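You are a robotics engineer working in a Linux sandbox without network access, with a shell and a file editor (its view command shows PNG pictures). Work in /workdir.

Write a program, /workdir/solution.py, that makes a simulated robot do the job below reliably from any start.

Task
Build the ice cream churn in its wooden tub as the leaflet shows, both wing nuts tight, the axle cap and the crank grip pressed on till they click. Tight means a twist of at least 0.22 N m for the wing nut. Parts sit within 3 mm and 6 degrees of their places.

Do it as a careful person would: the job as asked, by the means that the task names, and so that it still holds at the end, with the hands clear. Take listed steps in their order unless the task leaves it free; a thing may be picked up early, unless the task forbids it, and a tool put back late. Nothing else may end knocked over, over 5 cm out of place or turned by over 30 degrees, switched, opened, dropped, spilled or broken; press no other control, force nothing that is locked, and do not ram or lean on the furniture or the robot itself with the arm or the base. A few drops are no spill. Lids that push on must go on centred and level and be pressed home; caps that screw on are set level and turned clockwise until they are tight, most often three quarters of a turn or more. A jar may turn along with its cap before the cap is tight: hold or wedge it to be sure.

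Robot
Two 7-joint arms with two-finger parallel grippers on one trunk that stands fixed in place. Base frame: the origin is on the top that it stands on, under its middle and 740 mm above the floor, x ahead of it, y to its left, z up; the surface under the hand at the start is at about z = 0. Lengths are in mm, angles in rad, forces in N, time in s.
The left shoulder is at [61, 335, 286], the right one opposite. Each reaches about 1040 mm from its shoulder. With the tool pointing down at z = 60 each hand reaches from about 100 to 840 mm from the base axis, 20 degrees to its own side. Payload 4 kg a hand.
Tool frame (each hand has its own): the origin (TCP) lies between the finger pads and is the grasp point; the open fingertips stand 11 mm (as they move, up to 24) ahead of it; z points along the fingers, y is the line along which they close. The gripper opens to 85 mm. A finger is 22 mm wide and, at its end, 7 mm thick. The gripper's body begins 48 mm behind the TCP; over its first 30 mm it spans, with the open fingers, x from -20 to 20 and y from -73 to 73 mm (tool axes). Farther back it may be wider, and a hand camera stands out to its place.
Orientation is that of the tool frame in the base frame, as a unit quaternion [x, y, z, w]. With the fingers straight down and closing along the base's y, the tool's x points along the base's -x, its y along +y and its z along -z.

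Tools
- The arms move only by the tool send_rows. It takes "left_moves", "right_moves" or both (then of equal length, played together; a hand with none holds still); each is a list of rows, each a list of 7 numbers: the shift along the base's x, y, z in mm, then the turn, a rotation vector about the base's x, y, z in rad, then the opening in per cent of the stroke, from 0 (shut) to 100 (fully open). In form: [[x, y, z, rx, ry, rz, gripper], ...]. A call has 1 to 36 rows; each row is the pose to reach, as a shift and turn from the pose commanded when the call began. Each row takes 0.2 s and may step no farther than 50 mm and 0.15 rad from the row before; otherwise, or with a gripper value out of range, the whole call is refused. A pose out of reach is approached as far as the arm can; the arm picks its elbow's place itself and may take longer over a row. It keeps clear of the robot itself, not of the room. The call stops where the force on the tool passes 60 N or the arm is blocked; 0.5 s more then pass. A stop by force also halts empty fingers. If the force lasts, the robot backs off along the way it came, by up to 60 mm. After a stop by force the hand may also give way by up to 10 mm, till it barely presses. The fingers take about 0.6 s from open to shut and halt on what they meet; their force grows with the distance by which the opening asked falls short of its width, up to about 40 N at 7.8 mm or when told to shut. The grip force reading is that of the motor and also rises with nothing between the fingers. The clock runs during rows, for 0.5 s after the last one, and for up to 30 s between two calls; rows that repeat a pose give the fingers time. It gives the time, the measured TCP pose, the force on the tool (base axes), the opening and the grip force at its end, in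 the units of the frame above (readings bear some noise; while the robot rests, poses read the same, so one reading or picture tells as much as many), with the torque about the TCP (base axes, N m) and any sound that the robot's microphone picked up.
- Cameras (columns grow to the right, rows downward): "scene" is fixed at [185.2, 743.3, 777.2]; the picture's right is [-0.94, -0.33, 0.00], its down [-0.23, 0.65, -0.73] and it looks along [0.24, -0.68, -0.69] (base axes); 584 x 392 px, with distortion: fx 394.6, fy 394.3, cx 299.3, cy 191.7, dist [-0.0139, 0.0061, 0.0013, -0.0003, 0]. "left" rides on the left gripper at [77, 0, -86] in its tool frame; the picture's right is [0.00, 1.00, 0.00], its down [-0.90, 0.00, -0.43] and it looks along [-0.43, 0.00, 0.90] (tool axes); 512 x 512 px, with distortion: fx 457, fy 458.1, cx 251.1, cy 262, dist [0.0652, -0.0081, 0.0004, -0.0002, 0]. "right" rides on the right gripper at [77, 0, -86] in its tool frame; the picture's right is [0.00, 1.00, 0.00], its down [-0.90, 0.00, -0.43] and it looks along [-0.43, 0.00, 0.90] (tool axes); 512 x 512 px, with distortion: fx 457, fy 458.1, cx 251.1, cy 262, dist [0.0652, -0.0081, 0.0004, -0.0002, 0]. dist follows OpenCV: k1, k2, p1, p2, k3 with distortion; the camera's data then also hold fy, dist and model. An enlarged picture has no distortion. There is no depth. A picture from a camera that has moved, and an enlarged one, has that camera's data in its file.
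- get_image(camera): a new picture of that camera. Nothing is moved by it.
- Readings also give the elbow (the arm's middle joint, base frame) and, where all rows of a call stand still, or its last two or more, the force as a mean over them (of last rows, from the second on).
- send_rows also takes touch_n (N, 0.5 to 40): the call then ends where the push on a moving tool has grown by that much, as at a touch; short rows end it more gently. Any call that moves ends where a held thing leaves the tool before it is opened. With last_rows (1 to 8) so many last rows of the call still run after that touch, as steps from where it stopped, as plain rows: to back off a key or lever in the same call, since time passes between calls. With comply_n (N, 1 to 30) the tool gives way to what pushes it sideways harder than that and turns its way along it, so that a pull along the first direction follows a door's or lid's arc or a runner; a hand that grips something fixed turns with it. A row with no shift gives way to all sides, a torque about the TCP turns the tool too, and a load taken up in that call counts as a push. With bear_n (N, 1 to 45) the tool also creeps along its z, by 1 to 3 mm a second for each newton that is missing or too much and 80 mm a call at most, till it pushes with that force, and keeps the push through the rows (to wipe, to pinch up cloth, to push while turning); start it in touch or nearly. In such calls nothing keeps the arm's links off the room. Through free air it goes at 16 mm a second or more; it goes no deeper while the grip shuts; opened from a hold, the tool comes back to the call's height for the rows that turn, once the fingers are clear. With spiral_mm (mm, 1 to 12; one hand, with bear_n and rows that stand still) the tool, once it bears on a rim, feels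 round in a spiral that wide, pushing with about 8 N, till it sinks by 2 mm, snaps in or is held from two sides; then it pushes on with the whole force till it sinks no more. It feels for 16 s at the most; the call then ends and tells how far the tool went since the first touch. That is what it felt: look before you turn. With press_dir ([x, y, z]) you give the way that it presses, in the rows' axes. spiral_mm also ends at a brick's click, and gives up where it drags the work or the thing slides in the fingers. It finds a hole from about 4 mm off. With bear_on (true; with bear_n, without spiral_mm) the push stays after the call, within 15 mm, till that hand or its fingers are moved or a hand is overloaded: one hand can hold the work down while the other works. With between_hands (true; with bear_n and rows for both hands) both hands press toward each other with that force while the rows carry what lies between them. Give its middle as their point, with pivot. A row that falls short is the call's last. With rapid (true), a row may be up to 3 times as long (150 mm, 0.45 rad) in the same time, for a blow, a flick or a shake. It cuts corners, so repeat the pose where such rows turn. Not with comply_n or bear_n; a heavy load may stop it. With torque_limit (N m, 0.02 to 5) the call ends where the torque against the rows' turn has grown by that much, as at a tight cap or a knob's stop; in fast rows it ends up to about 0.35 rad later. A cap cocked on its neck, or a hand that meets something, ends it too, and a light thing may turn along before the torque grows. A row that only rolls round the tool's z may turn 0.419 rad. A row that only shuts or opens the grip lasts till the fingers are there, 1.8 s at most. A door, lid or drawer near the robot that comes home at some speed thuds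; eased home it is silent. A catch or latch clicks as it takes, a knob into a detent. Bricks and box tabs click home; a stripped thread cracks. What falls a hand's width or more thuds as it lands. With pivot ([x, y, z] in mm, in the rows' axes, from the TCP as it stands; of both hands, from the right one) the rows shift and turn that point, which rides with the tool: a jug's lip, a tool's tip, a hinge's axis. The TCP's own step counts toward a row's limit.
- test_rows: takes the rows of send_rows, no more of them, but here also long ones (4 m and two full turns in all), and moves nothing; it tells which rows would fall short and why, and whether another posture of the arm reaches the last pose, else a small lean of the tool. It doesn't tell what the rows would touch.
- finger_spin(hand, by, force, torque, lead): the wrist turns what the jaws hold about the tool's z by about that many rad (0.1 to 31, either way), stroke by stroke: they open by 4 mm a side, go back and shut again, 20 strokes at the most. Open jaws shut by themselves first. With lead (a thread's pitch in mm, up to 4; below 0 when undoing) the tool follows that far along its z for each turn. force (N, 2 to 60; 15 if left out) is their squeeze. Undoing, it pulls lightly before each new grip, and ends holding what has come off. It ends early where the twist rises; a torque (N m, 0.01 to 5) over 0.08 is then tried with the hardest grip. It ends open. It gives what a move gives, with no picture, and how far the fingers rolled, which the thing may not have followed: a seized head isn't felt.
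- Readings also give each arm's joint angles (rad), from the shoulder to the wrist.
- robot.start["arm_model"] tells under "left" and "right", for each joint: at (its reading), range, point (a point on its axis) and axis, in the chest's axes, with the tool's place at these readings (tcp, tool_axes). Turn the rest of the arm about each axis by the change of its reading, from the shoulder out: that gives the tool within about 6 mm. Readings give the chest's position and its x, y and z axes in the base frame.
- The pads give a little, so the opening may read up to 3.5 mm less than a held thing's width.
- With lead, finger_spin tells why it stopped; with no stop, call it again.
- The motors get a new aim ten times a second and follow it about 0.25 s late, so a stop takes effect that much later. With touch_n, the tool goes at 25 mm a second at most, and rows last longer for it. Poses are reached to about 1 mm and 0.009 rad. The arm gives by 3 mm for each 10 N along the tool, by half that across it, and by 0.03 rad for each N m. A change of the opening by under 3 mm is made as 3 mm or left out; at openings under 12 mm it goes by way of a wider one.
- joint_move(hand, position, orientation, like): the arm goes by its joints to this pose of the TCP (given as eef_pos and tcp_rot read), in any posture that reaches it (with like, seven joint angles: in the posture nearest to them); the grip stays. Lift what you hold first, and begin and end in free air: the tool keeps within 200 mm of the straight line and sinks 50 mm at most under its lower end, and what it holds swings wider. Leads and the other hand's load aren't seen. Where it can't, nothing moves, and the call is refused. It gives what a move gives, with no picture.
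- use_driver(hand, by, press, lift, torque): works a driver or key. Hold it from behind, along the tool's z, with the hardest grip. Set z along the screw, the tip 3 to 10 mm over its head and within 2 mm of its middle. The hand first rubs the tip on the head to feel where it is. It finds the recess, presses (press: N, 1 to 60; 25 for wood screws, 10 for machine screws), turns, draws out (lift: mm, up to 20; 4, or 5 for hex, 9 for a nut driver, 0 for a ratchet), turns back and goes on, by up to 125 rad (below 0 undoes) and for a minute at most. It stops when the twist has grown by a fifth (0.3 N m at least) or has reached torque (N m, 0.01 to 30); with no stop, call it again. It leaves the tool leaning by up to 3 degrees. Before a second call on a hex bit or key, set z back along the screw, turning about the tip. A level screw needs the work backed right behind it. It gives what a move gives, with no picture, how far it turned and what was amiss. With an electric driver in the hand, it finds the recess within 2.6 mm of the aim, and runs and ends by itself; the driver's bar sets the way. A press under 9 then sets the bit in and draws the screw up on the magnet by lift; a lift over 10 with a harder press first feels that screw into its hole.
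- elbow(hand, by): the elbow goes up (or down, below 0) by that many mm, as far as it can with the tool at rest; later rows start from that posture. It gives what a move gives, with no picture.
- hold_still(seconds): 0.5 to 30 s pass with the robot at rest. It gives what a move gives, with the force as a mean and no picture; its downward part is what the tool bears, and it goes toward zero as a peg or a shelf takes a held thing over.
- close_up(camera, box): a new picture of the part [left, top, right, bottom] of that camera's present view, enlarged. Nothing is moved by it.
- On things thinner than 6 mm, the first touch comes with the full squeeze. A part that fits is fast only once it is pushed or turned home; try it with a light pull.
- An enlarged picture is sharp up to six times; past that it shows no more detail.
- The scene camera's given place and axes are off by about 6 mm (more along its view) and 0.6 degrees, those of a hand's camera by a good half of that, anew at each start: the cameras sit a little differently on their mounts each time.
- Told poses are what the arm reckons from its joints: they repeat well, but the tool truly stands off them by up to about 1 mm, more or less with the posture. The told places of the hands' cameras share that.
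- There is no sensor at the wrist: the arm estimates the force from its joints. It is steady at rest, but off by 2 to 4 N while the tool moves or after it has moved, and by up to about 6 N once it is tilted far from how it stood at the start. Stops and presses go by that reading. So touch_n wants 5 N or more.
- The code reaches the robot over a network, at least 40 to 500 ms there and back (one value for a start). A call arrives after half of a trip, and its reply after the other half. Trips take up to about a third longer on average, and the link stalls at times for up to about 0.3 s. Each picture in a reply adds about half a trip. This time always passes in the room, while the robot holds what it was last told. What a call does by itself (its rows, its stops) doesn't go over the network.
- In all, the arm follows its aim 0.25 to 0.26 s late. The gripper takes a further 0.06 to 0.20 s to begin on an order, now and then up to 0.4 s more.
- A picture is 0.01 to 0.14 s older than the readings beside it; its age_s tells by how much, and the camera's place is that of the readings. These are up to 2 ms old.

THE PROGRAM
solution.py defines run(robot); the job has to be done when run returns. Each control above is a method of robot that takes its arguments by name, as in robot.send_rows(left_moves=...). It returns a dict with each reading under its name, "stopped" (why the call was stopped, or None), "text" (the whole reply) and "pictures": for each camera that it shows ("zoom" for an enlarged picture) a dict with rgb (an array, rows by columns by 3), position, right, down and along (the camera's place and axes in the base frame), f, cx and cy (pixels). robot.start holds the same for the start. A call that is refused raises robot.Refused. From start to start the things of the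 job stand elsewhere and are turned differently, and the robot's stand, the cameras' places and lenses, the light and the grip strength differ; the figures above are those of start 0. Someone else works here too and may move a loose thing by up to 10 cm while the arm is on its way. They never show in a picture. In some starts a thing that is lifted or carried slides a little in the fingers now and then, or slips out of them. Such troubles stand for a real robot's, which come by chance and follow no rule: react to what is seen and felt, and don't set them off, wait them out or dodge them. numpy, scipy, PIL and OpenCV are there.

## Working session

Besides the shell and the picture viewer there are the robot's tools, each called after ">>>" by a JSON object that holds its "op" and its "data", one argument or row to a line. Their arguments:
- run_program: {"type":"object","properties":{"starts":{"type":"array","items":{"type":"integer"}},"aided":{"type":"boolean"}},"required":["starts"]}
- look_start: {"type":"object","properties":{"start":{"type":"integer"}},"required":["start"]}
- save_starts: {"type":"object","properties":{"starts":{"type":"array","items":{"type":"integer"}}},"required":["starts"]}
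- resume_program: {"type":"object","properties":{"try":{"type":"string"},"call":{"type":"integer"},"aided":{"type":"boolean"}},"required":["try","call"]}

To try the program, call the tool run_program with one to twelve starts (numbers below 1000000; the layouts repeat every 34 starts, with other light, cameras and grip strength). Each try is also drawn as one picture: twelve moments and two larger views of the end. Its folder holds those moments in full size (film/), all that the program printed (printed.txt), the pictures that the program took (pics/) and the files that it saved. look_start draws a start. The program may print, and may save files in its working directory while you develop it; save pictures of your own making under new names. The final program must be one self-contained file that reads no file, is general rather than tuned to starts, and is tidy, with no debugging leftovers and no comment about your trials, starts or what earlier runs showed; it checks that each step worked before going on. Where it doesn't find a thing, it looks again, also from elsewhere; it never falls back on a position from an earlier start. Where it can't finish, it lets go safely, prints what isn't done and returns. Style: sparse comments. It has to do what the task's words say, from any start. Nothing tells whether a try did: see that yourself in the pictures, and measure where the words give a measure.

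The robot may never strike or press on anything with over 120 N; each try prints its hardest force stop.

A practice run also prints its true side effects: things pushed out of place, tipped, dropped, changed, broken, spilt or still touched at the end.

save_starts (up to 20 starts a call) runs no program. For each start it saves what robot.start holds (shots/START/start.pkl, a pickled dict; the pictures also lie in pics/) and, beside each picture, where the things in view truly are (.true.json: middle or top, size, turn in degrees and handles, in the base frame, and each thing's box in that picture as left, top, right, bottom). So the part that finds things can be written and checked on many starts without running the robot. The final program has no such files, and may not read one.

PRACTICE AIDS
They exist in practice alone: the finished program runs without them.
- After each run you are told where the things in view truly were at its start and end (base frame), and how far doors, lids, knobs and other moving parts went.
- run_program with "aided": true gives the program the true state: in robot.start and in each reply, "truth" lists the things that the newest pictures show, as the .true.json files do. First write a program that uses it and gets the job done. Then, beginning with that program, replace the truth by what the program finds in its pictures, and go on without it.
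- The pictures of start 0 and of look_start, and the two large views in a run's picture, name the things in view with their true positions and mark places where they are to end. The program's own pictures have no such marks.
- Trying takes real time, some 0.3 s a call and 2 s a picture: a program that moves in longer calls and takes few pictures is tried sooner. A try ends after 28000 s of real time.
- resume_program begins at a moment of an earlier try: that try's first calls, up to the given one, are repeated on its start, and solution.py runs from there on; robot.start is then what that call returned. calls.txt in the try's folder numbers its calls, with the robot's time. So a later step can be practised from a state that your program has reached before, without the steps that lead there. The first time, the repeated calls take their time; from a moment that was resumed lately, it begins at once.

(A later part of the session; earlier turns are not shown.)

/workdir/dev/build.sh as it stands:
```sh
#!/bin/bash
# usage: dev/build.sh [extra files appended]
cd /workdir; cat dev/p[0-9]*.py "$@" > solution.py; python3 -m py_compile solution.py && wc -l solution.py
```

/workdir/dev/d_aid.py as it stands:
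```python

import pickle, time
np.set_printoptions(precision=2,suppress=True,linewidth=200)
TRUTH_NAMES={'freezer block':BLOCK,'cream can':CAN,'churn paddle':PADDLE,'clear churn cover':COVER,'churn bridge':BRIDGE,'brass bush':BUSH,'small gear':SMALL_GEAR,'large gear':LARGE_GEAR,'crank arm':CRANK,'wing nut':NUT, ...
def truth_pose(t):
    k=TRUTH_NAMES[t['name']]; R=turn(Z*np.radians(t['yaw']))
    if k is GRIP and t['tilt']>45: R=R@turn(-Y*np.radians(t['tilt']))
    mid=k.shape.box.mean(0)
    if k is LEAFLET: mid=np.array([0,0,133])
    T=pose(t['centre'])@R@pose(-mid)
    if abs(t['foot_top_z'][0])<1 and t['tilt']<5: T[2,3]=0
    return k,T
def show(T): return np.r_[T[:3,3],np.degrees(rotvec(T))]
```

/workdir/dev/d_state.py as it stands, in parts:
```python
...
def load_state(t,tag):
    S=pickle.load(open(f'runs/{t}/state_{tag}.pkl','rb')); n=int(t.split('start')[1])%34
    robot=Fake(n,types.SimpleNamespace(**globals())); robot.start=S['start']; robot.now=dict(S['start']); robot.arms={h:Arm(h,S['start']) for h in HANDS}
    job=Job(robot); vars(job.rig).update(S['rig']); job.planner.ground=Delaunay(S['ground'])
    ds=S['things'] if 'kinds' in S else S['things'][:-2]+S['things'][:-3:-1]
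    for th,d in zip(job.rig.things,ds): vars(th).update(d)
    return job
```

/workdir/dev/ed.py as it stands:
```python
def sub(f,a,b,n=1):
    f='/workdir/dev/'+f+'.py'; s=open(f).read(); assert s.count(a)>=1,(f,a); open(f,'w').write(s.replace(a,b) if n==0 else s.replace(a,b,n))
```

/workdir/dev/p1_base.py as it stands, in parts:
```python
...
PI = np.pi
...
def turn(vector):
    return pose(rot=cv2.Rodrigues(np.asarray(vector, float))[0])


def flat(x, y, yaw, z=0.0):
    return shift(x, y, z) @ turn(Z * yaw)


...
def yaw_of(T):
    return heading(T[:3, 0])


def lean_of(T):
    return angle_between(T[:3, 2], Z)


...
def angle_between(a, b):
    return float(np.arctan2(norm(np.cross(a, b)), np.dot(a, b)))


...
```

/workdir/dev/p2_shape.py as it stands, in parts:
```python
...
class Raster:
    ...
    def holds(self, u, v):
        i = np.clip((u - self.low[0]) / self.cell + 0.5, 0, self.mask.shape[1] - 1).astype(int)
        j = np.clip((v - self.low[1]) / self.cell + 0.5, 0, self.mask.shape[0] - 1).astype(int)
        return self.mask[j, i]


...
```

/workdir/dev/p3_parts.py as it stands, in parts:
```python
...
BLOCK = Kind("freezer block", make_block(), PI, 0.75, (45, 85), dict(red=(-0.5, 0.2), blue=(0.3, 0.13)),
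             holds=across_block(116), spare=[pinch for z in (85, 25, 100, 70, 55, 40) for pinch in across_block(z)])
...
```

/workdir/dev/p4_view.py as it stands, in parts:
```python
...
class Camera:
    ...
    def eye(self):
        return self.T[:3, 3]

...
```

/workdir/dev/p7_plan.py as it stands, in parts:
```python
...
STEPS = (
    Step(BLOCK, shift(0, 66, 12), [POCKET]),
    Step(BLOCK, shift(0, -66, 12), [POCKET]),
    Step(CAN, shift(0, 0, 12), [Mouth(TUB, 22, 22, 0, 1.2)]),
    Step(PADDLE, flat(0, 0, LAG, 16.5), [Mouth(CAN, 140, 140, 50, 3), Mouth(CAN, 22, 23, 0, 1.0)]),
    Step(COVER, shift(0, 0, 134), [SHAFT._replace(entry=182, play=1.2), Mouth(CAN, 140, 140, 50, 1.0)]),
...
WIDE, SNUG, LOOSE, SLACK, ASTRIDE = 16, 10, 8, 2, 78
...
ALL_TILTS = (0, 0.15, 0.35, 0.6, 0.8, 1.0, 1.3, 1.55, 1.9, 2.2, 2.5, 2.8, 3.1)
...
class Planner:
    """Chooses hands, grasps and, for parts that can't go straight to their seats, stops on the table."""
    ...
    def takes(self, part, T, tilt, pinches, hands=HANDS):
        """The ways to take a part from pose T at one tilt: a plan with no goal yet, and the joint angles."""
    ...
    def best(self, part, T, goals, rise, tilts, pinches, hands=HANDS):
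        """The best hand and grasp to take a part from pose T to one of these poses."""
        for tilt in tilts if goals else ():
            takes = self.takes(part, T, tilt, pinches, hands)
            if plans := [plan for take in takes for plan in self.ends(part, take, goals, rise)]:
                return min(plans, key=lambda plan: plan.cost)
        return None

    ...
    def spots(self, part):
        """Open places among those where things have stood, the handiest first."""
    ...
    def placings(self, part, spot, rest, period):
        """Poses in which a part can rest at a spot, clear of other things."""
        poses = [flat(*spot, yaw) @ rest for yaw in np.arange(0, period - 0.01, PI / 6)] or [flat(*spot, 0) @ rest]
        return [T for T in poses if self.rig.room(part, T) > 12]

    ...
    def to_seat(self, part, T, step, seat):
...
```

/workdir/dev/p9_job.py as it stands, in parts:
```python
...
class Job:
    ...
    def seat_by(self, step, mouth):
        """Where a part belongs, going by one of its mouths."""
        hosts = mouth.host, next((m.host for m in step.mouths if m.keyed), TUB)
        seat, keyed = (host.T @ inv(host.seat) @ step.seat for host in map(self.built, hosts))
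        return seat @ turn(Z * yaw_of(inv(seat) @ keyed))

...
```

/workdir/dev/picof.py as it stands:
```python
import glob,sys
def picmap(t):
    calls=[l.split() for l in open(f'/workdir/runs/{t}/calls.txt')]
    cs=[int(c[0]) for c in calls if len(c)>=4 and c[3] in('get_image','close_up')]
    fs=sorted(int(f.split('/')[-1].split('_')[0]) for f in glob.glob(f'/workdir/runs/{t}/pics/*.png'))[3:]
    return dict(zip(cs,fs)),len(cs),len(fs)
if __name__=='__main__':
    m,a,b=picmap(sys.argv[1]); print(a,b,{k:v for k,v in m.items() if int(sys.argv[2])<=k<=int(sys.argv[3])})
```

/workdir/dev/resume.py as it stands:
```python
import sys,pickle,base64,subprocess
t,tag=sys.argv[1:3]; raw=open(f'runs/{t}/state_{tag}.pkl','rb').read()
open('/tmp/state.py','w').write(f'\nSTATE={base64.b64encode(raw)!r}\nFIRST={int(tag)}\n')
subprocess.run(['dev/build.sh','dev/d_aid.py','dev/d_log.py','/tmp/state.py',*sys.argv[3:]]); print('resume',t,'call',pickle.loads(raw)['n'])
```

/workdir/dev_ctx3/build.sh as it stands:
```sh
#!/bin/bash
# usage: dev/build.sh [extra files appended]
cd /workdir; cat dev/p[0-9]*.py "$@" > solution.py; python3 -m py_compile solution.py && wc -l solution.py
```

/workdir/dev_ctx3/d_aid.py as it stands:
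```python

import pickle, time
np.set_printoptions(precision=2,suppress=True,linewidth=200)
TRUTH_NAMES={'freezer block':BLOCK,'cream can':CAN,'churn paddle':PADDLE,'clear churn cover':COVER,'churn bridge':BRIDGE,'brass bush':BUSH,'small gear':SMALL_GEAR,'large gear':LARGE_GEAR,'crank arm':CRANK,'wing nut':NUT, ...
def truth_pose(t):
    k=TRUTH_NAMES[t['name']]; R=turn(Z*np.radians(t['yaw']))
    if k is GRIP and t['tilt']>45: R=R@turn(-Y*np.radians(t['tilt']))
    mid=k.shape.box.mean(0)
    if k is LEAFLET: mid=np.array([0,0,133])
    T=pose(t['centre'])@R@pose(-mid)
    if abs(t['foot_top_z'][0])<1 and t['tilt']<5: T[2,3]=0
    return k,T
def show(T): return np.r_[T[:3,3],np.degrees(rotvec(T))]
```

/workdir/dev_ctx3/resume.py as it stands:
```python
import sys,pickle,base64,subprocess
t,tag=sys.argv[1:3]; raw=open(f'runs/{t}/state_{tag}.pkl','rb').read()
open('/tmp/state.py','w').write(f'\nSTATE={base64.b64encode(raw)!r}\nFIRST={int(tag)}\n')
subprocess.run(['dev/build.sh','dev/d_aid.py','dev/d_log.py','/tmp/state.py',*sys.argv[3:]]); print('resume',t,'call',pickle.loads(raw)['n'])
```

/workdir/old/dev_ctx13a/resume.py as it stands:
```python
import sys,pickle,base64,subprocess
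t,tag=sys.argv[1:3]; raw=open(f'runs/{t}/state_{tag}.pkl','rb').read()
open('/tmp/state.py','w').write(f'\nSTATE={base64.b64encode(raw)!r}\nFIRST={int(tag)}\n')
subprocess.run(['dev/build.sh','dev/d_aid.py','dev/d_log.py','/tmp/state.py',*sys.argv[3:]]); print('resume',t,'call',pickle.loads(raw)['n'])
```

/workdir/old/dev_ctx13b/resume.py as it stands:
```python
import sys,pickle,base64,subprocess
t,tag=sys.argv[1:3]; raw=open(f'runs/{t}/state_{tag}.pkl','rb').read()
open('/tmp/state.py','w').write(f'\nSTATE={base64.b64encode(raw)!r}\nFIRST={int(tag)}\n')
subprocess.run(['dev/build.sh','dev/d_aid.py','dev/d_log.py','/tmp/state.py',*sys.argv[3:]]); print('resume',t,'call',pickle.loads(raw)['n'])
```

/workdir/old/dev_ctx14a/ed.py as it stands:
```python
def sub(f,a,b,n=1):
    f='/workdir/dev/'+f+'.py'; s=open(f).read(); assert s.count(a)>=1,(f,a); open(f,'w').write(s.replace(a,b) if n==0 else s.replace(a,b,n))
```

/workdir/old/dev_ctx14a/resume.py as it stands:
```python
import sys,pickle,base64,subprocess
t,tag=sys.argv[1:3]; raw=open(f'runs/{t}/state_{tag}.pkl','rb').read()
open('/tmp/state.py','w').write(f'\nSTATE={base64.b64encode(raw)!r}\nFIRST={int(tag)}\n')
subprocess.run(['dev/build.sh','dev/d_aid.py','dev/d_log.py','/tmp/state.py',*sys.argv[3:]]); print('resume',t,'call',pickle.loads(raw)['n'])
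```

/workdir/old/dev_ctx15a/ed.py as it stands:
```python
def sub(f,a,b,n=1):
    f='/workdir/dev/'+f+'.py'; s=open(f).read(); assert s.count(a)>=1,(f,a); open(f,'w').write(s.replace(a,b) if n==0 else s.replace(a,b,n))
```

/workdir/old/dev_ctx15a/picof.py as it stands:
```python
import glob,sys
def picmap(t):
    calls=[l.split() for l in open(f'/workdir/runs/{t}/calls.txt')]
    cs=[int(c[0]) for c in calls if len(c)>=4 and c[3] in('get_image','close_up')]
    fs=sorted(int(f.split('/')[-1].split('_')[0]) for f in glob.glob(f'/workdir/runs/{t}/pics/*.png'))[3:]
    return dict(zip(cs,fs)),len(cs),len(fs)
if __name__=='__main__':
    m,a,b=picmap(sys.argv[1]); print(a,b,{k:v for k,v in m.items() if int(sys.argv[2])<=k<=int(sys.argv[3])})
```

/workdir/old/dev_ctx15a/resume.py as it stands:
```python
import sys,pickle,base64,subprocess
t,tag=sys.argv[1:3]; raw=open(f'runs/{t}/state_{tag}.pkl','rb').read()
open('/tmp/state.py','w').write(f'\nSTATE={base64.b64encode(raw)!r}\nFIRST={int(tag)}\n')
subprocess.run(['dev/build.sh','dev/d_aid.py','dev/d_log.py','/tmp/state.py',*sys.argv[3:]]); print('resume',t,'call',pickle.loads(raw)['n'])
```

```bash
cd /workdir; cat dev/p8_scout.py
```

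```text
# ---------------------------------------------------------------- finding things

FRONT = np.array([400.0, 0, 0])
NEAR_FIELDS = [(-250, 170), (-250, -140), (250, -140), (250, 170)]
FAR_FIELDS = [(0, -220), (-400, 0), (0, 220), (400, 0), (-420, 280), (-420, -280), (420, -280), (420, 280), (0, 0)]
BY_SIZE = (BRIDGE, CRANK, BLOCK, CAN, COVER, SMALL_GEAR, BUSH, GRIP, LARGE_GEAR, CAP, PADDLE, NUT)
Overview = collections.namedtuple("Overview", "hand tools views loose")


class Scout:
    """Finds the tub and the parts with the hands' cameras."""

    def __init__(self, rig):
        self.rig = rig
        self.tub, self.leaflet = Thing(TUB), Thing(LEAFLET)
        self.parts = [Thing(step.kind) for step in STEPS]
        self.tub.seat = np.eye(4)
        self.calibrated = set()
        self.memory = None
        rig.things = [self.tub, self.leaflet, *self.parts]

    @property
    def loose(self):
        return [part for part in self.parts if part.seat is None and part.T is not None]

    def stand_at(self, hand, tool):
        """Takes a hand to where it is to look from, and opens empty fingers so that they hide less."""
        self.rig.travel(hand, tool)
        if self.rig.opening[hand] < STROKE and not self.rig.held:
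            self.rig.set_fingers(hand, STROKE)

    def look_from(self, hand, tool, around=None):
        self.stand_at(hand, tool)
        return self.rig.view(hand, around)

    def look_down(self, target, height, roll=0.0):
        """Takes a camera to where it sees the target from above, and tells whether it could."""
        rig = self.rig
        hands = [rig.hand] if rig.held else [rig.hand, other(rig.hand)]
        options = itertools.product((0, 0.15, 0.35, 0.55, 0.75), hands)
        for back, hand in sorted(options, key=lambda option: option[0] + 0.3 * (option[1] != rig.hand)):
            for aim in (FRONT, rig.arms[hand].root[:3, 3]):
                T = rig.vantage(hand, target + height * (Z + back * way(heading(aim - target))), target, roll)
                if rig.can_pass(hand, [T], 20):
                    self.stand_at(hand, T)
                    return True
        return False

    def find_tub(self):
        rig = self.rig
        for aside in (0, -150, 150):
            rig.travel(rig.hand, rig.vantage(rig.hand, FRONT + (0, 20, 700), FRONT + aside * Y))
            view = rig.view(rig.hand)
            pixels = patches(view, TUB, TUB.tones, uncovered(view, [], rig.fixed[rig.hand]), 4)
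            found = [locate(view, TUB, np.eye(4), view.on_plane(uv, TUB.blob[1]), 45) for uv in pixels]
            score, T = max(found, key=lambda f: f[0], default=(0, None))
            if score > 0.7 * TUB.clarity:
                self.tub.T = T
                return
        raise Trouble("the tub is not to be seen")

    def find_leaflet(self):
        """The leaflet stands behind the tub, before the wall; that tells the tub's back from its front."""
        rig = self.rig
        sides = sorted((self.tub.T, self.tub.T @ turn(Z * PI)), key=lambda T: -T[0, 1])
        for roll, T in itertools.product((0, 0.6), sides):
            look = rig.vantage(rig.hand, FRONT + (0, 20, 650), apply(T, (0, 390, 130)), roll)
            if rig.can_pass(rig.hand, [look], 20):
                rig.travel(rig.hand, look)
                rest = turn(Z * (yaw_of(T) - 0.35))
                score, found = search(rig.view(rig.hand), LEAFLET.shape, rest, 0.7, apply(T, (0, 385, 0)), 130)
                if score > 0.7 * LEAFLET.clarity:
                    self.tub.T, self.leaflet.T, rig.wall = T, found, T @ shift(y=500)
                    return
        raise Trouble("the leaflet is not to be seen")

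    def move_churn(self, change):
        for thing in self.rig.things:
            if thing.seat is not None:
                thing.T = change @ thing.T

    @property
    def anchor(self):
        """What shows best where the churn is."""
        return next((part for part in self.parts if part.kind is BRIDGE and part.seat is not None), self.tub)

    def track(self, view, least, turning=0.05):
        """Brings the churn's pose up to date if it shows clearly enough near where it was."""
        anchor = self.anchor
        others = self.rig.in_sight(anchor)
        T = refine([view], anchor.shape, anchor.T, (3, 3, 0, 0, 0, turning), 5.0, others)
        if seen := view.score(anchor.shape, T, others) > least * anchor.kind.clarity:
            self.move_churn(T @ inv(anchor.T))
        return seen

    def calibrate(self, hand):
        """Finds how the camera sits on its hand, from pictures of the tub."""
        rig, views, tools = self.rig, [], []
        if hand in self.calibrated:
            return
        centre = apply(self.tub.T, (0, 0, 80))
        outward = turn(Z * heading(centre - rig.arms[hand].root[:3, 3]))
        for roll in sorted((-1.8, 0, 1.8), key=lambda roll: roll * rig.joints(hand)[6]):
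            poses = (pose(centre) @ outward @ turn(Y * (PI - lean)) @ turn(Z * (PI + roll)) @ shift(40, 0, -270)
                     for lean in (0, 0.15, 0.3, 0.5, 0.7, -0.2))
            T = next((T for T in poses if rig.can_pass(hand, [T], 20)), None)
            if T is not None:
                rig.travel(hand, T)
                views.append(rig.view(hand))
                tools.append(rig.tool(hand))
        if len(views) < 2:
            raise Trouble("the tub can't be looked at")
        error, T = calibrate(views, tools, self.tub.T, rig.scenery(self.tub))
        rig.mount[hand] = rig.mount[hand] @ error
        self.move_churn(T @ inv(self.tub.T))
        self.calibrated.add(hand)

    def measure_tub(self):
        """Finds the churn again from above, after it may have moved."""
        rig, anchor = self.rig, self.anchor
        for least, roll in itertools.product((0.7, 0.55), (0, 1.2, -1.2)):
            if self.look_down(apply(self.tub.T, (0, 0, 100)), 360, roll):
                view, before, held = rig.view(rig.hand), anchor.T, rig.in_sight(*rig.things)
                found = search(view, anchor.shape, turn(-Z) @ before, 2, anchor.middle, 110, held)[1]
                for guess in (before, found):
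                    self.move_churn(guess @ inv(anchor.T))
                    if self.track(view, least):
                        return
                self.move_churn(before @ inv(anchor.T))
        raise Trouble("the tub is not to be seen")

    def confirm(self, part, poses):
        """The score and pose of a part in an enlarged picture, the best of these guesses at one place."""
        rig, kind = self.rig, part.kind
        points = np.concatenate([apply(T, kind.shape.sparse) for T in poses])
        view, others = rig.view(rig.hand, np.r_[points - 8, points + 8]), rig.scenery()
        view.discount(self.loose)
        radius = 8 if len(poses) > 1 else 5
        found = [locate(view, kind, T, apply(T, kind.shape.middle), radius, others, strict=True) for T in poses]
        score, T = max(((score + part.credit(T), T) for score, T in found), key=lambda f: f[0])
        return score * (1 if rig.room(part, T) > 0.5 else 0.6 * (part.last_seen is not None)), T

    def scan(self, parts):
        """Looks for these parts in the present view; one that was lost may rest in any way."""
        rig = self.rig
        view = rig.view(rig.hand)
        for part in sorted(parts, key=lambda part: BY_SIZE.index(part.kind)):
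            kind, others, lost, places = part.kind, rig.scenery(), part.last_seen is not None, []
            rests = kind.rests if lost or kind is GRIP else kind.rests[:1]
            heights = [min(kind.blob[1], 0.7 * apply(rest, kind.shape.sparse)[:, 2].max()) for rest in rests]
            radius = 4 + 0.15 * np.ptp(kind.shape.box, axis=0).max()
            free = uncovered(view, others, rig.fixed[rig.hand])
            looks = [kind.tones, kind.fallen] if lost and kind.fallen else [kind.tones]
            for uv in (uv for tones in looks for uv in patches(view, kind, tones, free, 8 if kind is NUT else 3)):
                found = [locate(view, kind, T, view.on_plane(uv, z), radius, others) for T, z in zip(rests, heights)]
                if found := [f for f in found if f[0] > 0.35 * kind.clarity]:
                    places.append((max(score for score, _ in found), [T for _, T in found]))
            places.sort(key=lambda place: -place[0])
            confirmed = sorted((self.confirm(part, poses) for _, poses in places[:4]), key=lambda f: -f[0])
            for score, T in confirmed[:2] if lost else ():
                if score > 0.48 * kind.clarity and self.examine(part, apply(T, kind.shape.middle)):
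                    return
            if confirmed and confirmed[0][0] > (0.92 if lost else 0.78) * kind.clarity:
                part.place(confirmed[0][1])

    def sweep(self, parts, fields):
        """Scans these fields of the table till all the parts are found, and tells whether they are."""
        for target, height, roll in fields:
            if self.look_down(target, height, roll):
                self.scan([part for part in parts if part.T is None])
            if all(part.T is not None for part in parts):
                return True
        return False

    def find(self, parts):
        fields = [(apply(self.tub.T, (*at, 0)), 560, 0) for at in NEAR_FIELDS]
        fields += [(apply(self.tub.T, (*at, 0)), 450, 0.8) for at in FAR_FIELDS + NEAR_FIELDS]
        if not self.sweep(parts, fields):
            raise NotFound("not found: " + ", ".join(part.name for part in parts if part.T is None))

    def outlooks(self, centre, distance, size=0):
        """A hand, and three tool poses from which it sees a thing of this size from different sides."""
        rig, points, choices = self.rig, np.maximum(centre + size * directions(24), (-np.inf, -np.inf, 1)), []
        for hand in (rig.hand, other(rig.hand)):
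            inward, options, chosen = heading(rig.arms[hand].root[:3, 3] - centre), [], []
            for lean, side in itertools.product((0.28, 0.55, 0.85), np.arange(12) * PI / 6):
                sight = unit(Z + lean * way(inward + side))
                T = rig.vantage(hand, centre + distance * sight, centre + 0.08 * distance * way(inward))
                if rig.can_pass(hand, [T], 20):
                    seen = rig.camera_at(hand, T).sees(points, rig.scenery()).mean() if size else 1
                    options.append((seen - 0.15 * lean, sight, T))
            while options and len(chosen) < 3:
                apart = [min([0.45] + [angle_between(option[1], known[1]) for known in chosen]) for option in options]
                k = np.argmax(np.add(apart, [option[0] for option in options]))
                chosen.append((options[k][0] + apart[k], *options.pop(k)[1:]))
            choices.append((sum(c[0] for c in chosen) + 0.4 * (hand == rig.hand), hand, [c[2] for c in chosen]))
        _, hand, tools = max(choices, key=lambda choice: choice[0])
        if not tools:
            raise Trouble("there is no room to look from")
        self.calibrate(hand)
        return hand, tools

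    def overview(self):
        """Pictures of the churn as it is, against which a part will show that falls on it."""
        hand, tools = self.outlooks(apply(self.tub.T, (0, 0, 110)), 400)
        loose = [(*part.middle, part.shape.extent + 25) for part in self.loose]
        return Overview(hand, tools, [self.look_from(hand, T) for T in tools], np.reshape(loose, (-1, 4)))

    def identify(self, part, views, centre, guesses):
        """Takes the pose that fits these pictures best, if it fits well, and tells whether it does."""
        kind, others = part.kind, self.rig.scenery()
        fits = fit_anyhow(views, kind, centre, guesses, others)
        _, score, T = max(fits, key=lambda fit: fit[0] * (1 + part.credit(fit[2]) / kind.clarity))
        if score + part.credit(T) > 0.65 * kind.clarity:
            part.place(T if kind.shape.bottom(T) > 0 else kind.shape.grounded(T))
        return part.T is not None

    def examine(self, part, centre):
        """Looks from three sides for a part that may lie or lean in any way near a point on the table."""
        kind, extent, others = part.kind, part.shape.extent, self.rig.scenery()
        hand, tools = self.outlooks(centre, 240 + extent, extent / 2)
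        views = [self.look_from(hand, T, centre + (1.2 * extent + 20) * directions(30)) for T in tools]
        for view in views:
            view.discount(self.loose)
        guesses = [locate(view, kind, T, centre, 12 + extent / 3, others)[1] for view in views[:2] for T in kind.rests]
        return self.identify(part, views, centre, guesses)

    def search_churn(self, part, guesses):
        """Looks for a part on, in or beside the churn, where it differs from the pictures that were kept of it."""
        (hand, tools, earlier, loose), extent = self.memory, part.shape.extent
        views = [self.look_from(hand, T) for T in tools]
        changes = [view.changes(old) for view, old in zip(views, earlier)]
        tub = [(TUB.shape, self.tub.T)]
        masks = [np.maximum(uncovered(view, [], loose), 1 - uncovered(view, tub, loose[:0])) * change
                 for view, change in zip(views, changes)]
        for centre in marked_places(views, masks, self.tub.T[:3, 3], 170, extent, self.rig.scenery()):
            if norm((centre - self.tub.T[:3, 3])[:2]) > max(90, centre[2] + 10):
                self.examine(part, centre)
            else:
                close = [self.look_from(hand, T, centre + (1.1 * extent + 12) * directions(30)) for T in tools]
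                for near, view, change in zip(close, views, changes):
                    near.heed(view.as_seen_by(near, change, centre[2]))
                self.identify(part, close, centre, guesses)
            if part.T is not None:
                return True
        return False

    def brightness_of_mouth(self, can, T):
        """A lying can has the same outline end for end, but only its mouth is dark."""
        rig, middle = self.rig, apply(T, 128 * Z)
        disc = apply(T, [(*p, 128) for r in (12, 24, 34) for p in circle(r)[::4]])
        for lean, side, hand in itertools.product((0.8, 0.55), (0, 0.5, -0.5), (rig.hand, other(rig.hand))):
            tool = rig.vantage(hand, middle + 320 * unit(Z + lean * way(heading(T[:3, 2]) + side)), middle)
            if rig.can_pass(hand, [tool], 20) and rig.camera_at(hand, tool).sees(disc, rig.scenery(can)).mean() > 0.6:
                view = self.look_from(hand, tool)
                return np.percentile(view.pick(view.tones["bright"], view.project(disc)[None]), 10)
        return -0.55

    def find_again(self, part, guesses):
        """Looks for a part round the place where it was lost, on the churn, and then over the whole table."""
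        near = apply(part.last_seen, part.shape.middle) * (1, 1, 0)
        searches = [lambda: self.sweep([part], [(near, 380, 0), (near, 380, 1.5)]),
                    lambda: self.search_churn(part, guesses)]
        if not any(search() for search in searches[::1 if norm(near - self.tub.T[:3, 3]) > 150 else -1]):
            self.find([part])
        if part.kind is CAN and abs(part.T[2, 2]) < 0.4:
            part.T = min((part.T, part.T @ about(64 * Z, X * PI)), key=lambda T: self.brightness_of_mouth(part, T))

    def survey(self):
        self.find_tub()
        self.find_leaflet()
        self.calibrate(self.rig.hand)
        self.find(self.parts)
```

```bash
cd /workdir; echo "LAST=2" > /tmp/last.py; dev/build.sh dev/d_aid.py dev/d_log.py /tmp/last.py
```

```text
2706 solution.py
```

>>> {"op": "run_program", "data": {
  "starts": [144],
  "aided": true
}}

```text
start 144: the program ran to its end; ended at 353 s after 197 calls; force stops 0; side effects: none; picture: runs/058_start144/film.png
truly, at the start (base frame, mm): freezer block middle [735.0, -161.0, 66.0], turned 90.0 degrees; freezer block middle [947.0, -267.0, 66.0], turned 39.0 degrees; cream can middle [580.0, -180.0, 64.0], turned 14.0 degrees; churn paddle middle [277.0, 169.0, 86.0], turned 111.0 degrees; clear churn cover middle [797.0, -49.0, 11.0], turned -98.0 degrees; churn bridge middle [192.0, -163.0, 26.0], turned 122.0 degrees; small gear middle [793.0, -221.0, 5.0], turned 51.0 degrees; large gear middle [358.0, -10.0, 11.0], turned -41.0 degrees; crank arm middle [452.0, -224.0, 15.0], turned 4.0 degrees; wing nut middle [465.0, 179.0, 9.0], turned 105.0 degrees; wing nut middle [437.0, -160.0, 9.0], turned -108.0 degrees; axle cap middle [484.0, -126.0, 8.0],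 turned -91.0 degrees; wooden crank grip middle [323.0, -97.0, 12.0], turned 125.0 degrees; leaflet middle [509.0, -394.0, 133.0], turned -177.0 degrees; churn tub middle [550.0, 5.0, 90.0], turned -180.0 degrees
truly, at the end (base frame, mm): freezer block middle [550.0, -60.0, 78.0], turned -180.0 degrees; freezer block middle [551.0, 71.0, 78.0], turned 0.0 degrees; cream can middle [580.0, -180.0, 64.0], turned 14.0 degrees; churn paddle middle [277.0, 169.0, 86.0], turned 111.0 degrees; clear churn cover middle [797.0, -49.0, 11.0], turned -98.0 degrees; churn bridge middle [192.0, -163.0, 26.0], turned 122.0 degrees; brass bush middle [716.0, 51.0, 9.0], turned 135.0 degrees; small gear middle [793.0, -221.0, 5.0], turned 51.0 degrees; large gear middle [358.0, -10.0, 11.0], turned -41.0 degrees; crank arm middle [452.0, -224.0, 15.0], turned 4.0 degrees; wing nut middle [465.0, 179.0, 9.0], turned 105.0 degrees; wing nut middle [437.0, -160.0, 9.0], turned -108.0 degrees; axle cap middle [484.0, -126.0, 8.0], turned -91.0 degrees; wooden crank grip middle [323.0, -97.0, 12.0], turned 125.0 degrees
Traceback (most recent call last):
  File "solution.py", line 2701, in run
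    job.complete(left)
    ~~~~~~~~~~~~^^^^^^
  File "solution.py", line 2479, in complete
    self.crank_forward()
    ~~~~~~~~~~~~~~~~~~^^
  File "solution.py", line 2692, in crank_forward
    def crank_forward(self): save(self,14); log('== 14 crank'); _cf(self)
                                                                ~~~^^^^^^
  File "solution.py", line 2329, in crank_forward
    crank.T = crank.T @ inv(SAG)
              ^^^^^^^
AttributeError: 'NoneType' object has no attribute 'T'
```

```bash
cd /workdir; grep -E "plan|TROUBLE|==" runs/058_start144/log.txt | cut -c1-200; cat dev/d_data.py dev/d_state.py; cat dev/t5.py
```

```text
== 0 freezer block
  plan freezer block right cost=4.6 w=48 tilt=0/0 from [ 735. -161.   -0.    0.   -0.  -88.] to [550. -61.  12.  -0.  -0.   0.] cpu=19
== 1 freezer block
  plan freezer block right cost=3.8 w=22 tilt=46/46 from [ 952. -202.    0.   -0.   -0.  -12.] to [249.  32.   0.   0.   0. -30.] cpu=49
  plan freezer block right cost=2.1 w=48 tilt=0/0 from [250.  31.   0.   0.   0. 149.] to [550.  72.  12.  -0.   0. 180.] cpu=70
== 14 crank
    def crank_forward(self): save(self,14); log('== 14 crank'); _cf(self)
import sys,pickle,glob,json; sys.path[:0]=['dev','.']
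from u import mont
from layout import truth
for f in sorted(glob.glob(__import__('os').environ.get('PDIR','dev')+'/p[0-9]*.py'))+['dev/d_aid.py']: exec(compile(open(f).read(),f,'exec'))
def fingers(tool,width): return [(FINGER, tool @ turn(Z * a) @ shift(0, width / 2, finger_tip(width))) for a in (0, PI)]
def logview(l,mount=np.eye(4)):
    v=View(dict(rgb=l['rgb'],f=l['f'],cx=l['centre'][0],cy=l['centre'][1]),l['told']@mount,fingers(l['tool'],l['width'])); v.tool=l['tool']; return v
def dataset(shots=True):
    for s in (6,12,17,25):
        D=pickle.load(open(f'runs/010_start{s}/log.pkl','rb'))
        for i,l in enumerate(D['log']): yield f'{s}:{i}{l["tag"]}',logview(l),[truth_pose(t) for t in D['truth']]
    for s in range(34 if shots else 0):
        st=pickle.load(open(f'shots/{s}/start.pkl','rb'))
        for h in HANDS:
            p=st['pictures'][h]; tool=pose(st[h+'_eef_pos'],Rotation.from_quat(st[h+'_tcp_rot']).as_matrix())
            yield f'{s}:{h}',View(p,pose(p['position'],Rig.axes_of(p)),fingers(tool,85)),[truth_pose(t) for t in truth(s)]
def overlay(v,items,up=1,col=(0,255,0),im=None):
    im=cv2.resize(v.rgb,None,fx=up,fy=up,interpolation=cv2.INTER_CUBIC) if im is None else im
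    for sh,T in items:
        rows=v.edges_of(sh,T); uv,n=v.trace(rows,T)
        for p in uv: cv2.circle(im,tuple(np.round(((p+.5)*up-.5)*16).astype(int)),9,col,-1,cv2.LINE_AA,4)
    return im
import os,types; os.chdir('/workdir'); exec(open('dev/d_data.py').read())
from fake import Fake
def load_state(t,tag):
    S=pickle.load(open(f'runs/{t}/state_{tag}.pkl','rb')); n=int(t.split('start')[1])%34
    robot=Fake(n,types.SimpleNamespace(**globals())); robot.start=S['start']; robot.now=dict(S['start']); robot.arms={h:Arm(h,S['start']) for h in HANDS}
    job=Job(robot); vars(job.rig).update(S['rig']); job.planner.ground=Delaunay(S['ground'])
    ds=S['things'] if 'kinds' in S else S['things'][:-2]+S['things'][:-3:-1]
    for th,d in zip(job.rig.things,ds): vars(th).update(d)
    return job
# planner test for fallen parts: t5.py LAYOUT kinds...
import sys,types,os; os.chdir('/workdir')
exec(open('dev/d_data.py').read())
from fake import Fake
M=types.SimpleNamespace(**globals())
n=int(sys.argv[1]); rng=np.random.default_rng(n)
robot=Fake(n,M); job=Job(robot); rig=job.rig
for t in robot.start['truth']:
    k,T=truth_pose(t)
    if k is GRIP: T=GRIP.shape.grounded(T)
    th=[x for x in rig.things if x.kind is k and x.T is None][0]; th.T=T
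rig.wall=job.tub.T@shift(0,500,0); job.planner.ground=Delaunay([t.middle[:2] for t in job.scout.parts if t.T is not None])
for step,part in zip(STEPS,job.scout.parts):
    seat=job.seat_by(step,step.mouths[0]); home=part.middle
    if (len(sys.argv)<3 or part.name.split()[-1] in sys.argv[2:]) and part is [p for p in job.scout.parts if p.kind is step.kind][0]:
      out=[]; t0=time.time()
      for rest in part.kind.rests[1:]:
        if part.kind is SMALL_GEAR and rest[2,2]<-.9: continue
        for _ in range(50):
            part.T=flat(*(home[:2]+rng.normal(0,40,2)),rng.uniform(0,6.3))@pose(-apply(rest,part.shape.middle)*(1,1,0))@rest
            if rig.clearance('left',raised(apply(part.T,part.shape.sparse),0),[part],-200)>15: break
        s=f'{np.degrees(lean_of(part.T)):.0f}'
        for hop in range(5):
            if job.planner.to_seat(part,part.T,step,seat): break
            plan=job.planner.to_stop(part,step,seat)
            if not plan: s+=' FAIL'; break
            rig.hand=plan.hand; tl=lambda T: round(np.degrees(angle_between((T@plan.grasp)[:3,2],-Z)))
            part.T=part.shape.settled(plan.goals[0])
            s+=f' w{plan.width}:{tl(plan.start)}/{tl(plan.goals[0])}>{np.degrees(lean_of(plan.goals[0])):.0f}>{np.degrees(lean_of(part.T)):.0f}'
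        else: s+=' LOOP'
        out.append(s)
      print(part.name,f'{time.time()-t0:.0f}s:',' | '.join(out),flush=True)
    part.T=seat@(SAG if part.kind is CRANK else np.eye(4)); part.seat=step.seat
```

```bash
cd /workdir; cat > /tmp/f.py <<'EOF'
exec(open('/workdir/dev/d_state.py').read())
job=load_state('058_start144',1); rig=job.rig
for t in rig.things:
    for s in STEPS:
        if s.kind is t.kind and t.seat is not None and np.allclose(t.seat,s.seat): t.seat=s.seat
part=[p for p in job.scout.parts if p.kind is BLOCK and p.seat is None][0]; print(show(part.T), show(rig.wall), show(job.scout.leaflet.T))
step=STEPS[1]; seat=job.seat_by(step,step.mouths[0])
for x,y in ((947,-267),(952,-202),(1000,-267),(1040,-267),(947,-350),(1000,-330),(1000,-200)):
    out=[]
    for yaw in range(0,180,15):
        part.T=flat(x,y,np.radians(yaw))
        ts=[(round(np.degrees(t)),tk[0].hand[0],tk[0].width) for t in ALL_TILTS for tk in job.planner.takes(part,part.T,t,BLOCK.holds+BLOCK.spare)]
        out.append(str(ts[0][0])+ts[0][1]+f'({len(ts)})' if ts else '-')
    print(x,y,' '.join(out),flush=True)
EOF
python3 /tmp/f.py
```

```text
[ 947.61 -268.23   -0.     -0.      0.     41.47] [ 546.02 -493.04    0.     -0.     -0.   -179.95] [ 507.44 -391.36   -0.     -0.     -0.   -176.47]
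947 -267 34r(22) 34r(40) 46r(16) - 46r(66) 34r(70) 34r(20) 34r(42) 34r(18) - 46r(66) 34r(64)
952 -202 34r(44) 34r(40) 46r(48) 46r(24) 57r(26) 46r(66) 34r(40) 34r(42) 46r(48) 46r(20) 46r(42) 46r(66)
1000 -267 46r(24) 46r(48) - - 57r(28) 46r(66) 46r(26) 46r(48) - - 57r(36) 46r(66)
1040 -267 74r(12) 57r(24) - - - 57r(36) 74r(12) 57r(24) - - - 57r(42)
947 -350 34r(12) 34r(12) - 57r(42) 46r(62) 34r(46) 34r(12) 34r(12) - 57r(42) 46r(66) 34r(44)
1000 -330 46r(14) 46r(16) - - 57r(34) 46r(70) 46r(14) 46r(16) - - 57r(34) 46r(68)
1000 -200 46r(32) 46r(34) 57r(20) - - 57r(42) 46r(30) 46r(32) 57r(20) - - 57r(42)
```

```bash
cd /workdir; python3 dev/picof.py 056_start144 109 135; ls runs/056_start144/film runs/056_start144/pics | head -30; cat dev/m.py
```

```text
109 109 {111: 132, 113: 134, 115: 136, 126: 150, 127: 151, 128: 152, 130: 155, 132: 157, 135: 160}
runs/056_start144/film:
00_0s.png
01_36s.png
02_55s.png
03_79s.png
04_101s.png
05_129s.png
06_153s.png
07_200s.png
08_255s.png
09_357s.png
10_436s.png
11_541s.png

runs/056_start144/pics:
000_left.json
000_left.png
000_right.json
000_right.png
000_scene.json
000_scene.png
005_left.json
005_left.png
007_left.json
007_left.png
010_left.json
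010_left.png
013_left.json
013_left.png
016_left.json
import sys,glob,cv2; sys.path.insert(0,'dev')
from u import mont
t=sys.argv[1]; n=int(sys.argv[2]); size=int(sys.argv[3]); ims=[]
for a in sys.argv[4:]:
    f=(glob.glob(f'runs/{t}/dbg{int(a[1:]):03d}_*.jpg') if a[0]=='d' else glob.glob(f'runs/{t}/pics/{int(a):03d}_*.png'))[0]
    im=cv2.resize(cv2.imread(f),(size,size),interpolation=cv2.INTER_AREA); cv2.putText(im,a,(3,14),0,0.5,(255,255,0),1); ims.append(im[...,::-1])
mont(ims,n,'/tmp/m.png')
```

```bash
cd /workdir/dev; cat > /tmp/e.py <<'EOF'
from ed import sub
sub('p7_plan', '''            if plan := self.best(part, part.T, goals, 30, tilts, pinches):
                return plan
        takes = [''', '''            if plan := self.best(part, part.T, goals, 30, tilts, pinches) or self.askew(part, goals, tilts):
                return plan
        takes = [''')
sub('p7_plan', '''    def to_stop(self, part, step, seat):
''', '''    def askew(self, part, goals, tilts):
        """A plan for a standing block to which the fingers can't come square; they turn it as they shut."""
        for angle in (0.2, -0.2, 0.35, -0.35, 0.5, -0.5) if part.kind is BLOCK and lean_of(part.T) < 0.1 else ():
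            skew = turn(Z * angle)
            if plan := self.best(part, part.T @ skew, goals, 30, tilts, BLOCK.holds[:1]):
                return plan._replace(start=plan.start @ inv(skew), skew=skew, extra=WIDE + 40 * abs(angle))
        return None

    def to_stop(self, part, step, seat):
''')
EOF
PYTHONPATH=. python3 /tmp/e.py; cd ..; cat > /tmp/f.py <<'EOF'
exec(open('/workdir/dev/d_state.py').read())
job=load_state('058_start144',1); rig=job.rig
for t in rig.things:
    for s in STEPS:
        if s.kind is t.kind and t.seat is not None and np.allclose(t.seat,s.seat): t.seat=s.seat
part=[p for p in job.scout.parts if p.kind is BLOCK and p.seat is None][0]
step=STEPS[1]; seat=job.seat_by(step,step.mouths[0])
for x,y in ((947,-267),(1000,-267),(1040,-267),(947,-350),(1000,-330),(1000,-200)):
    out=[]; t0=time.time()
    for yaw in (30,41,50,60,120,130,140):
        part.T=flat(x,y,np.radians(yaw))
        p=job.planner.to_stop(part,step,seat)
        out.append(f'{p.width}/{np.degrees(angle_between((p.start@p.grasp)[:3,2],-Z)):.0f}/{yaw_of(p.skew):.2f}' if p else '-')
    print(x,y,' '.join(out),round(time.time()-t0),flush=True)
EOF
python3 /tmp/f.py
```

```text
947 -267 22/46/0.00 22/46/-0.20 48/57/0.00 48/46/0.00 48/34/0.00 22/57/0.20 22/57/0.00 4
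1000 -267 22/46/-0.20 22/46/-0.35 22/46/-0.50 48/57/0.00 22/74/0.50 22/57/0.35 22/57/0.20 4
1040 -267 22/57/-0.20 22/57/-0.35 22/57/-0.50 - - - 22/57/0.50 14
947 -350 22/34/-0.20 48/57/0.00 48/46/0.00 48/46/0.00 22/57/0.20 22/74/0.00 22/46/0.00 5
1000 -330 22/46/-0.20 22/46/-0.35 22/46/-0.50 48/57/0.00 22/74/0.35 22/74/0.20 22/74/0.00 4
1000 -200 22/57/0.00 22/57/-0.20 22/57/-0.20 22/57/-0.35 48/57/0.00 22/57/0.50 22/57/0.35 4
```

```bash
cd /workdir; cat > /tmp/last.py <<'EOF'
LAST=2
Job.crank_forward=lambda self: None
EOF
python3 dev/resume.py 058_start144 1 /tmp/last.py
```

```text
2718 solution.py
resume 058_start144 call 109
```

>>> {"op": "resume_program", "data": {
  "try": "058_start144",
  "call": 109,
  "aided": true
}}

```text
start 144: the program ran to its end; ended at 261 s after 60 calls; force stops 0; side effects: none; picture: runs/059_start144/film.png
truly, at the start (base frame, mm): freezer block middle [735.0, -161.0, 66.0], turned 90.0 degrees; freezer block middle [947.0, -267.0, 66.0], turned 39.0 degrees; cream can middle [580.0, -180.0, 64.0], turned 14.0 degrees; churn paddle middle [277.0, 169.0, 86.0], turned 111.0 degrees; clear churn cover middle [797.0, -49.0, 11.0], turned -98.0 degrees; churn bridge middle [192.0, -163.0, 26.0], turned 122.0 degrees; small gear middle [793.0, -221.0, 5.0], turned 51.0 degrees; large gear middle [358.0, -10.0, 11.0], turned -41.0 degrees; crank arm middle [452.0, -224.0, 15.0], turned 4.0 degrees; wing nut middle [465.0, 179.0, 9.0], turned 105.0 degrees; wing nut middle [437.0, -160.0, 9.0], turned -108.0 degrees; axle cap middle [484.0, -126.0, 8.0], turned -91.0 degrees; wooden crank grip middle [323.0, -97.0, 12.0], turned 125.0 degrees; leaflet middle [509.0, -394.0, 133.0], turned -177.0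 degrees; churn tub middle [550.0, 5.0, 90.0], turned -180.0 degrees
truly, at the end (base frame, mm): freezer block middle [550.0, -60.0, 78.0], turned -180.0 degrees; freezer block middle [550.0, 72.0, 78.0], turned 180.0 degrees; cream can middle [580.0, -180.0, 64.0], turned 14.0 degrees; churn paddle middle [277.0, 169.0, 86.0], turned 111.0 degrees; clear churn cover middle [797.0, -49.0, 11.0], turned -98.0 degrees; churn bridge middle [192.0, -163.0, 26.0], turned 122.0 degrees; small gear middle [793.0, -221.0, 5.0], turned 51.0 degrees; large gear middle [358.0, -10.0, 11.0], turned -41.0 degrees; crank arm middle [452.0, -224.0, 15.0], turned 4.0 degrees; wing nut middle [465.0, 179.0, 9.0], turned 105.0 degrees; wing nut middle [437.0, -160.0, 9.0], turned -108.0 degrees; axle cap middle [484.0, -126.0, 8.0], turned -91.0 degrees; wooden crank grip middle [323.0, -97.0, 12.0], turned 125.0 degrees
done
```

```bash
cd /workdir; cut -c1-210 runs/059_start144/log.txt | grep -v " J " | sed -n 1,32p
cat >> /tmp/last.py <<'EOF'
def _ts(self, part, step, seat):
    spot=self.spots(part)[0]; goals=[T @ S for T in self.placings(part, spot, np.eye(4), PI) if self.to_seat(part, T, step, seat) for S in BLOCK.turns]
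    angle=-0.5; skew=turn(Z*angle); plan=self.best(part, part.T @ skew, goals, 30, (1.0,0.8), BLOCK.holds[:1])
    return plan._replace(start=plan.start @ inv(skew), skew=skew, extra=WIDE + 40 * abs(angle))
Planner.to_stop=_ts
EOF
python3 dev/resume.py 058_start144 1 /tmp/last.py
```

```text
== 1 freezer block
  plan freezer block right cost=3.7 w=22 tilt=46/46 from [ 948. -268.   -0.   -0.    0.   41.] to [249.  32.   0.   0.   0. 150.] cpu=2
170 #116 approach r [0.0, 0.0, 0.0, 0.0]  tcp=[510.7  56.3 393.3] F=[-1.9, -1.3, -0.7] w=46.0  
   [1] locate_approach freezerblock d=[-0.8  1.4  0.  -0.   0.  -3. ] sc=0.27>0.95/82 at [ 946.8 -266.8   -0.    -0.     0.    38.5] true-est=[ 0.2 -0.2  0.5] yaw=39.0 tilt=0
       rel=1.02
179 #119 approach r [13.1, 12.4, -79.7, -0.1]  tcp=[ 910.6 -284.7  156.8] F=[0.0, -0.3, 0.3] w=46.0  
   [2] approach freezerblock d=[ 0.7  0.5 -0.3  0.   0.  -1.5] sc=0.75>0.92/117 at [ 947.5 -266.4   -0.3   -0.     0.    37. ] true-est=[-0.5 -0.6  0.8] yaw=39.0 tilt=0
182 #121 approach r [27.3, 13.9, -29.8, -0.0] {'touch_n': 12} tcp=[ 937.3 -270.7  126.7] F=[-1.3, -1.1, -1.8] w=46.0  
183 #122 pick r [0.0, 0.0, 0.0, 0.0]  tcp=[ 937.2 -270.9  126.5] F=[-1.3, -1.0, -1.6] w=21.8  
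184 #123 lift_clear r [-0.0, 0.3, 30.0, -0.0] {'touch_n': 20} part=[ 946.9 -267.1   30.1] F=[-0.5, -1.2, -3.7] w=21.8  
   [3] measure_hold freezerblock d=[-0.   0.2  0.1  0.2 -0.3  0.5] sc=0.86>0.97/96 at [ 947.4 -266.1   30.     0.1   -0.2   25.1] true-est=[-0.2  0.3  0.5] yaw=26.0 tilt=0
   [4] measure_hold freezerblock d=[-0.  0. -0. -0. -0.  0.] sc=0.97>0.97/96 at [249.1  31.8  29.9   0.2   0.3 149.8] true-est=[-0.3 -0.1  0.6] yaw=151.0 tilt=0
199 #131 put_down r [-0.2, -0.1, -24.1, 0.0] {'touch_n': 7} part=[249.7  32.2   5.7] F=[1.0, 2.4, -2.1] w=21.8  
201 #132 put_down r [-0.1, 0.2, -7.9, -0.0] {'touch_n': 7} part=[249.3  31.6  -0.2] F=[0.7, 2.1, 2.6] w=21.8  
202 #133 back_off r [0.0, 0.0, 0.0, 0.0]  tcp=[258.9  25.9 124.2] F=[1.1, 2.2, 0.1] w=30.0  
204 #134 back_off r [14.7, -8.9, 16.4, 0.0]  tcp=[274.2  17.8 141.2] F=[-0.4, 3.3, -0.9] w=30.0  
206 #135 lift_clear r [0.2, 0.2, 29.9, 0.0] {'touch_n': 20} tcp=[274.   17.3 171.1] F=[-0.1, 2.5, -1.0] w=30.0  
  plan freezer block right cost=2.1 w=48 tilt=0/0 from [249.  32.   0.   0.   0. 150.] to [550.  72.  12.  -0.   0. 180.] cpu=3
   [5] locate_approach freezerblock d=[-0.2 -0.4 -0.   0.  -0.   0.9] sc=0.76>0.80/69 at [249.3  31.6  -0.   -0.   -0.  150.9] true-est=[-0.3 -0.6  0.5] yaw=151.0 tilt=0
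       rel=1.06
210 #138 approach r [22.3, 38.4, -68.2, 0.0]  tcp=[249.5  31.2 169.8] F=[-0.8, 1.0, 1.0] w=64.0  
   [6] approach freezerblock d=[-0.5 -0.5 -1.7 -0.   0.  -0.4] sc=0.68>0.87/147 at [248.8  31.1  -1.7   0.    0.  150.5] true-est=[ 0.2 -0.1  2.2] yaw=151.0 tilt=0
213 #140 approach r [-0.5, -0.3, -41.6, -0.0] {'touch_n': 12} tcp=[248.5  30.8 128.9] F=[-1.3, 0.0, 0.7] w=64.0  
214 #141 pick r [0.0, 0.0, 0.0, 0.0]  tcp=[248.4  30.7 128.8] F=[-1.2, 0.1, 0.8] w=48.0  
216 #142 lift_clear r [-0.1, -0.3, 30.1, 0.0] {'touch_n': 20} part=[247.8  31.3  30.2] F=[-1.0, 0.2, -3.8] w=48.0  
   [7] measure_hold freezerblock d=[-0.3  0.6  1.2 -0.1 -0.2 -0.4] sc=0.53>0.92/162 at [248.1  30.1  29.    0.1   0.6 150.9] true-est=[0.7 1.5 1.5] yaw=151.0 tilt=0
   [8] measure_hold freezerblock d=[ 0.2  0.  -0.3  0.   0.2  0.2] sc=0.90>0.90/162 at [549.1  16.  130.    0.1   0.1 179.8] true-est=[-0.1  0.9  1.5] yaw=180.0 tilt=0
   [9] track tub d=[ 0.1 -0.1 -0.  -0.   0.   0. ] sc=0.83>0.83/321 at [549.6   5.4  -0.   -0.    0.  180. ] true-est=[ 0.4 -0.4 -0.1] yaw=-180.0 tilt=0
227 #149 aim r [0.5, 55.1, -0.0, 0.0]  part=[549.2  72.8 129.9] F=[-1.2, -0.7, -2.3] w=48.0  
   [10] measure_hold freezerblock d=[ 0.1  0.  -0.1  0.   0.  -0. ] sc=0.91>0.91/162 at [549.4  73.  130.1  -0.   -0.3 179.8] true-est=[0.7 0.2 1.4] yaw=180.0 tilt=0
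231 #151 enter r [0.2, -0.8, -51.1, 0.0] {'touch_n': 7} part=[549.6  71.9  78.2] F=[-1.9, 1.4, -0.3] w=48.0  
233 #152 enter r [-0.2, 0.2, -8.1, -0.0] {'touch_n': 7} part=[549.   71.4  70.4] F=[-2.2, 0.7, -0.1] w=48.0  
2723 solution.py
resume 058_start144 call 109
```

>>> {"op": "resume_program", "data": {
  "try": "058_start144",
  "call": 109,
  "aided": true
}}

```text
start 144: the program ran to its end; ended at 268 s after 62 calls; force stops 0; side effects: none; picture: runs/060_start144/film.png
truly, at the start (base frame, mm): freezer block middle [735.0, -161.0, 66.0], turned 90.0 degrees; freezer block middle [947.0, -267.0, 66.0], turned 39.0 degrees; cream can middle [580.0, -180.0, 64.0], turned 14.0 degrees; churn paddle middle [277.0, 169.0, 86.0], turned 111.0 degrees; clear churn cover middle [797.0, -49.0, 11.0], turned -98.0 degrees; churn bridge middle [192.0, -163.0, 26.0], turned 122.0 degrees; small gear middle [793.0, -221.0, 5.0], turned 51.0 degrees; large gear middle [358.0, -10.0, 11.0], turned -41.0 degrees; crank arm middle [452.0, -224.0, 15.0], turned 4.0 degrees; wing nut middle [465.0, 179.0, 9.0], turned 105.0 degrees; wing nut middle [437.0, -160.0, 9.0], turned -108.0 degrees; axle cap middle [484.0, -126.0, 8.0], turned -91.0 degrees; wooden crank grip middle [323.0, -97.0, 12.0], turned 125.0 degrees; leaflet middle [509.0, -394.0, 133.0], turned -177.0 degrees; churn tub middle [550.0, 5.0, 90.0], turned -180.0 degrees
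truly, at the end (base frame, mm): freezer block middle [550.0, -60.0, 78.0], turned -180.0 degrees; freezer block middle [551.0, 72.0, 78.0], turned 180.0 degrees; cream can middle [580.0, -180.0, 64.0], turned 14.0 degrees; churn paddle middle [277.0, 169.0, 86.0], turned 111.0 degrees; clear churn cover middle [797.0, -49.0, 11.0], turned -98.0 degrees; churn bridge middle [192.0, -163.0, 26.0], turned 122.0 degrees; small gear middle [793.0, -221.0, 5.0], turned 51.0 degrees; large gear middle [358.0, -10.0, 11.0], turned -41.0 degrees; crank arm middle [452.0, -224.0, 15.0], turned 4.0 degrees; wing nut middle [465.0, 179.0, 9.0], turned 105.0 degrees; wing nut middle [437.0, -160.0, 9.0], turned -108.0 degrees; axle cap middle [484.0, -126.0, 8.0], turned -91.0 degrees; wooden crank grip middle [323.0, -97.0, 12.0], turned 125.0 degrees
done
```

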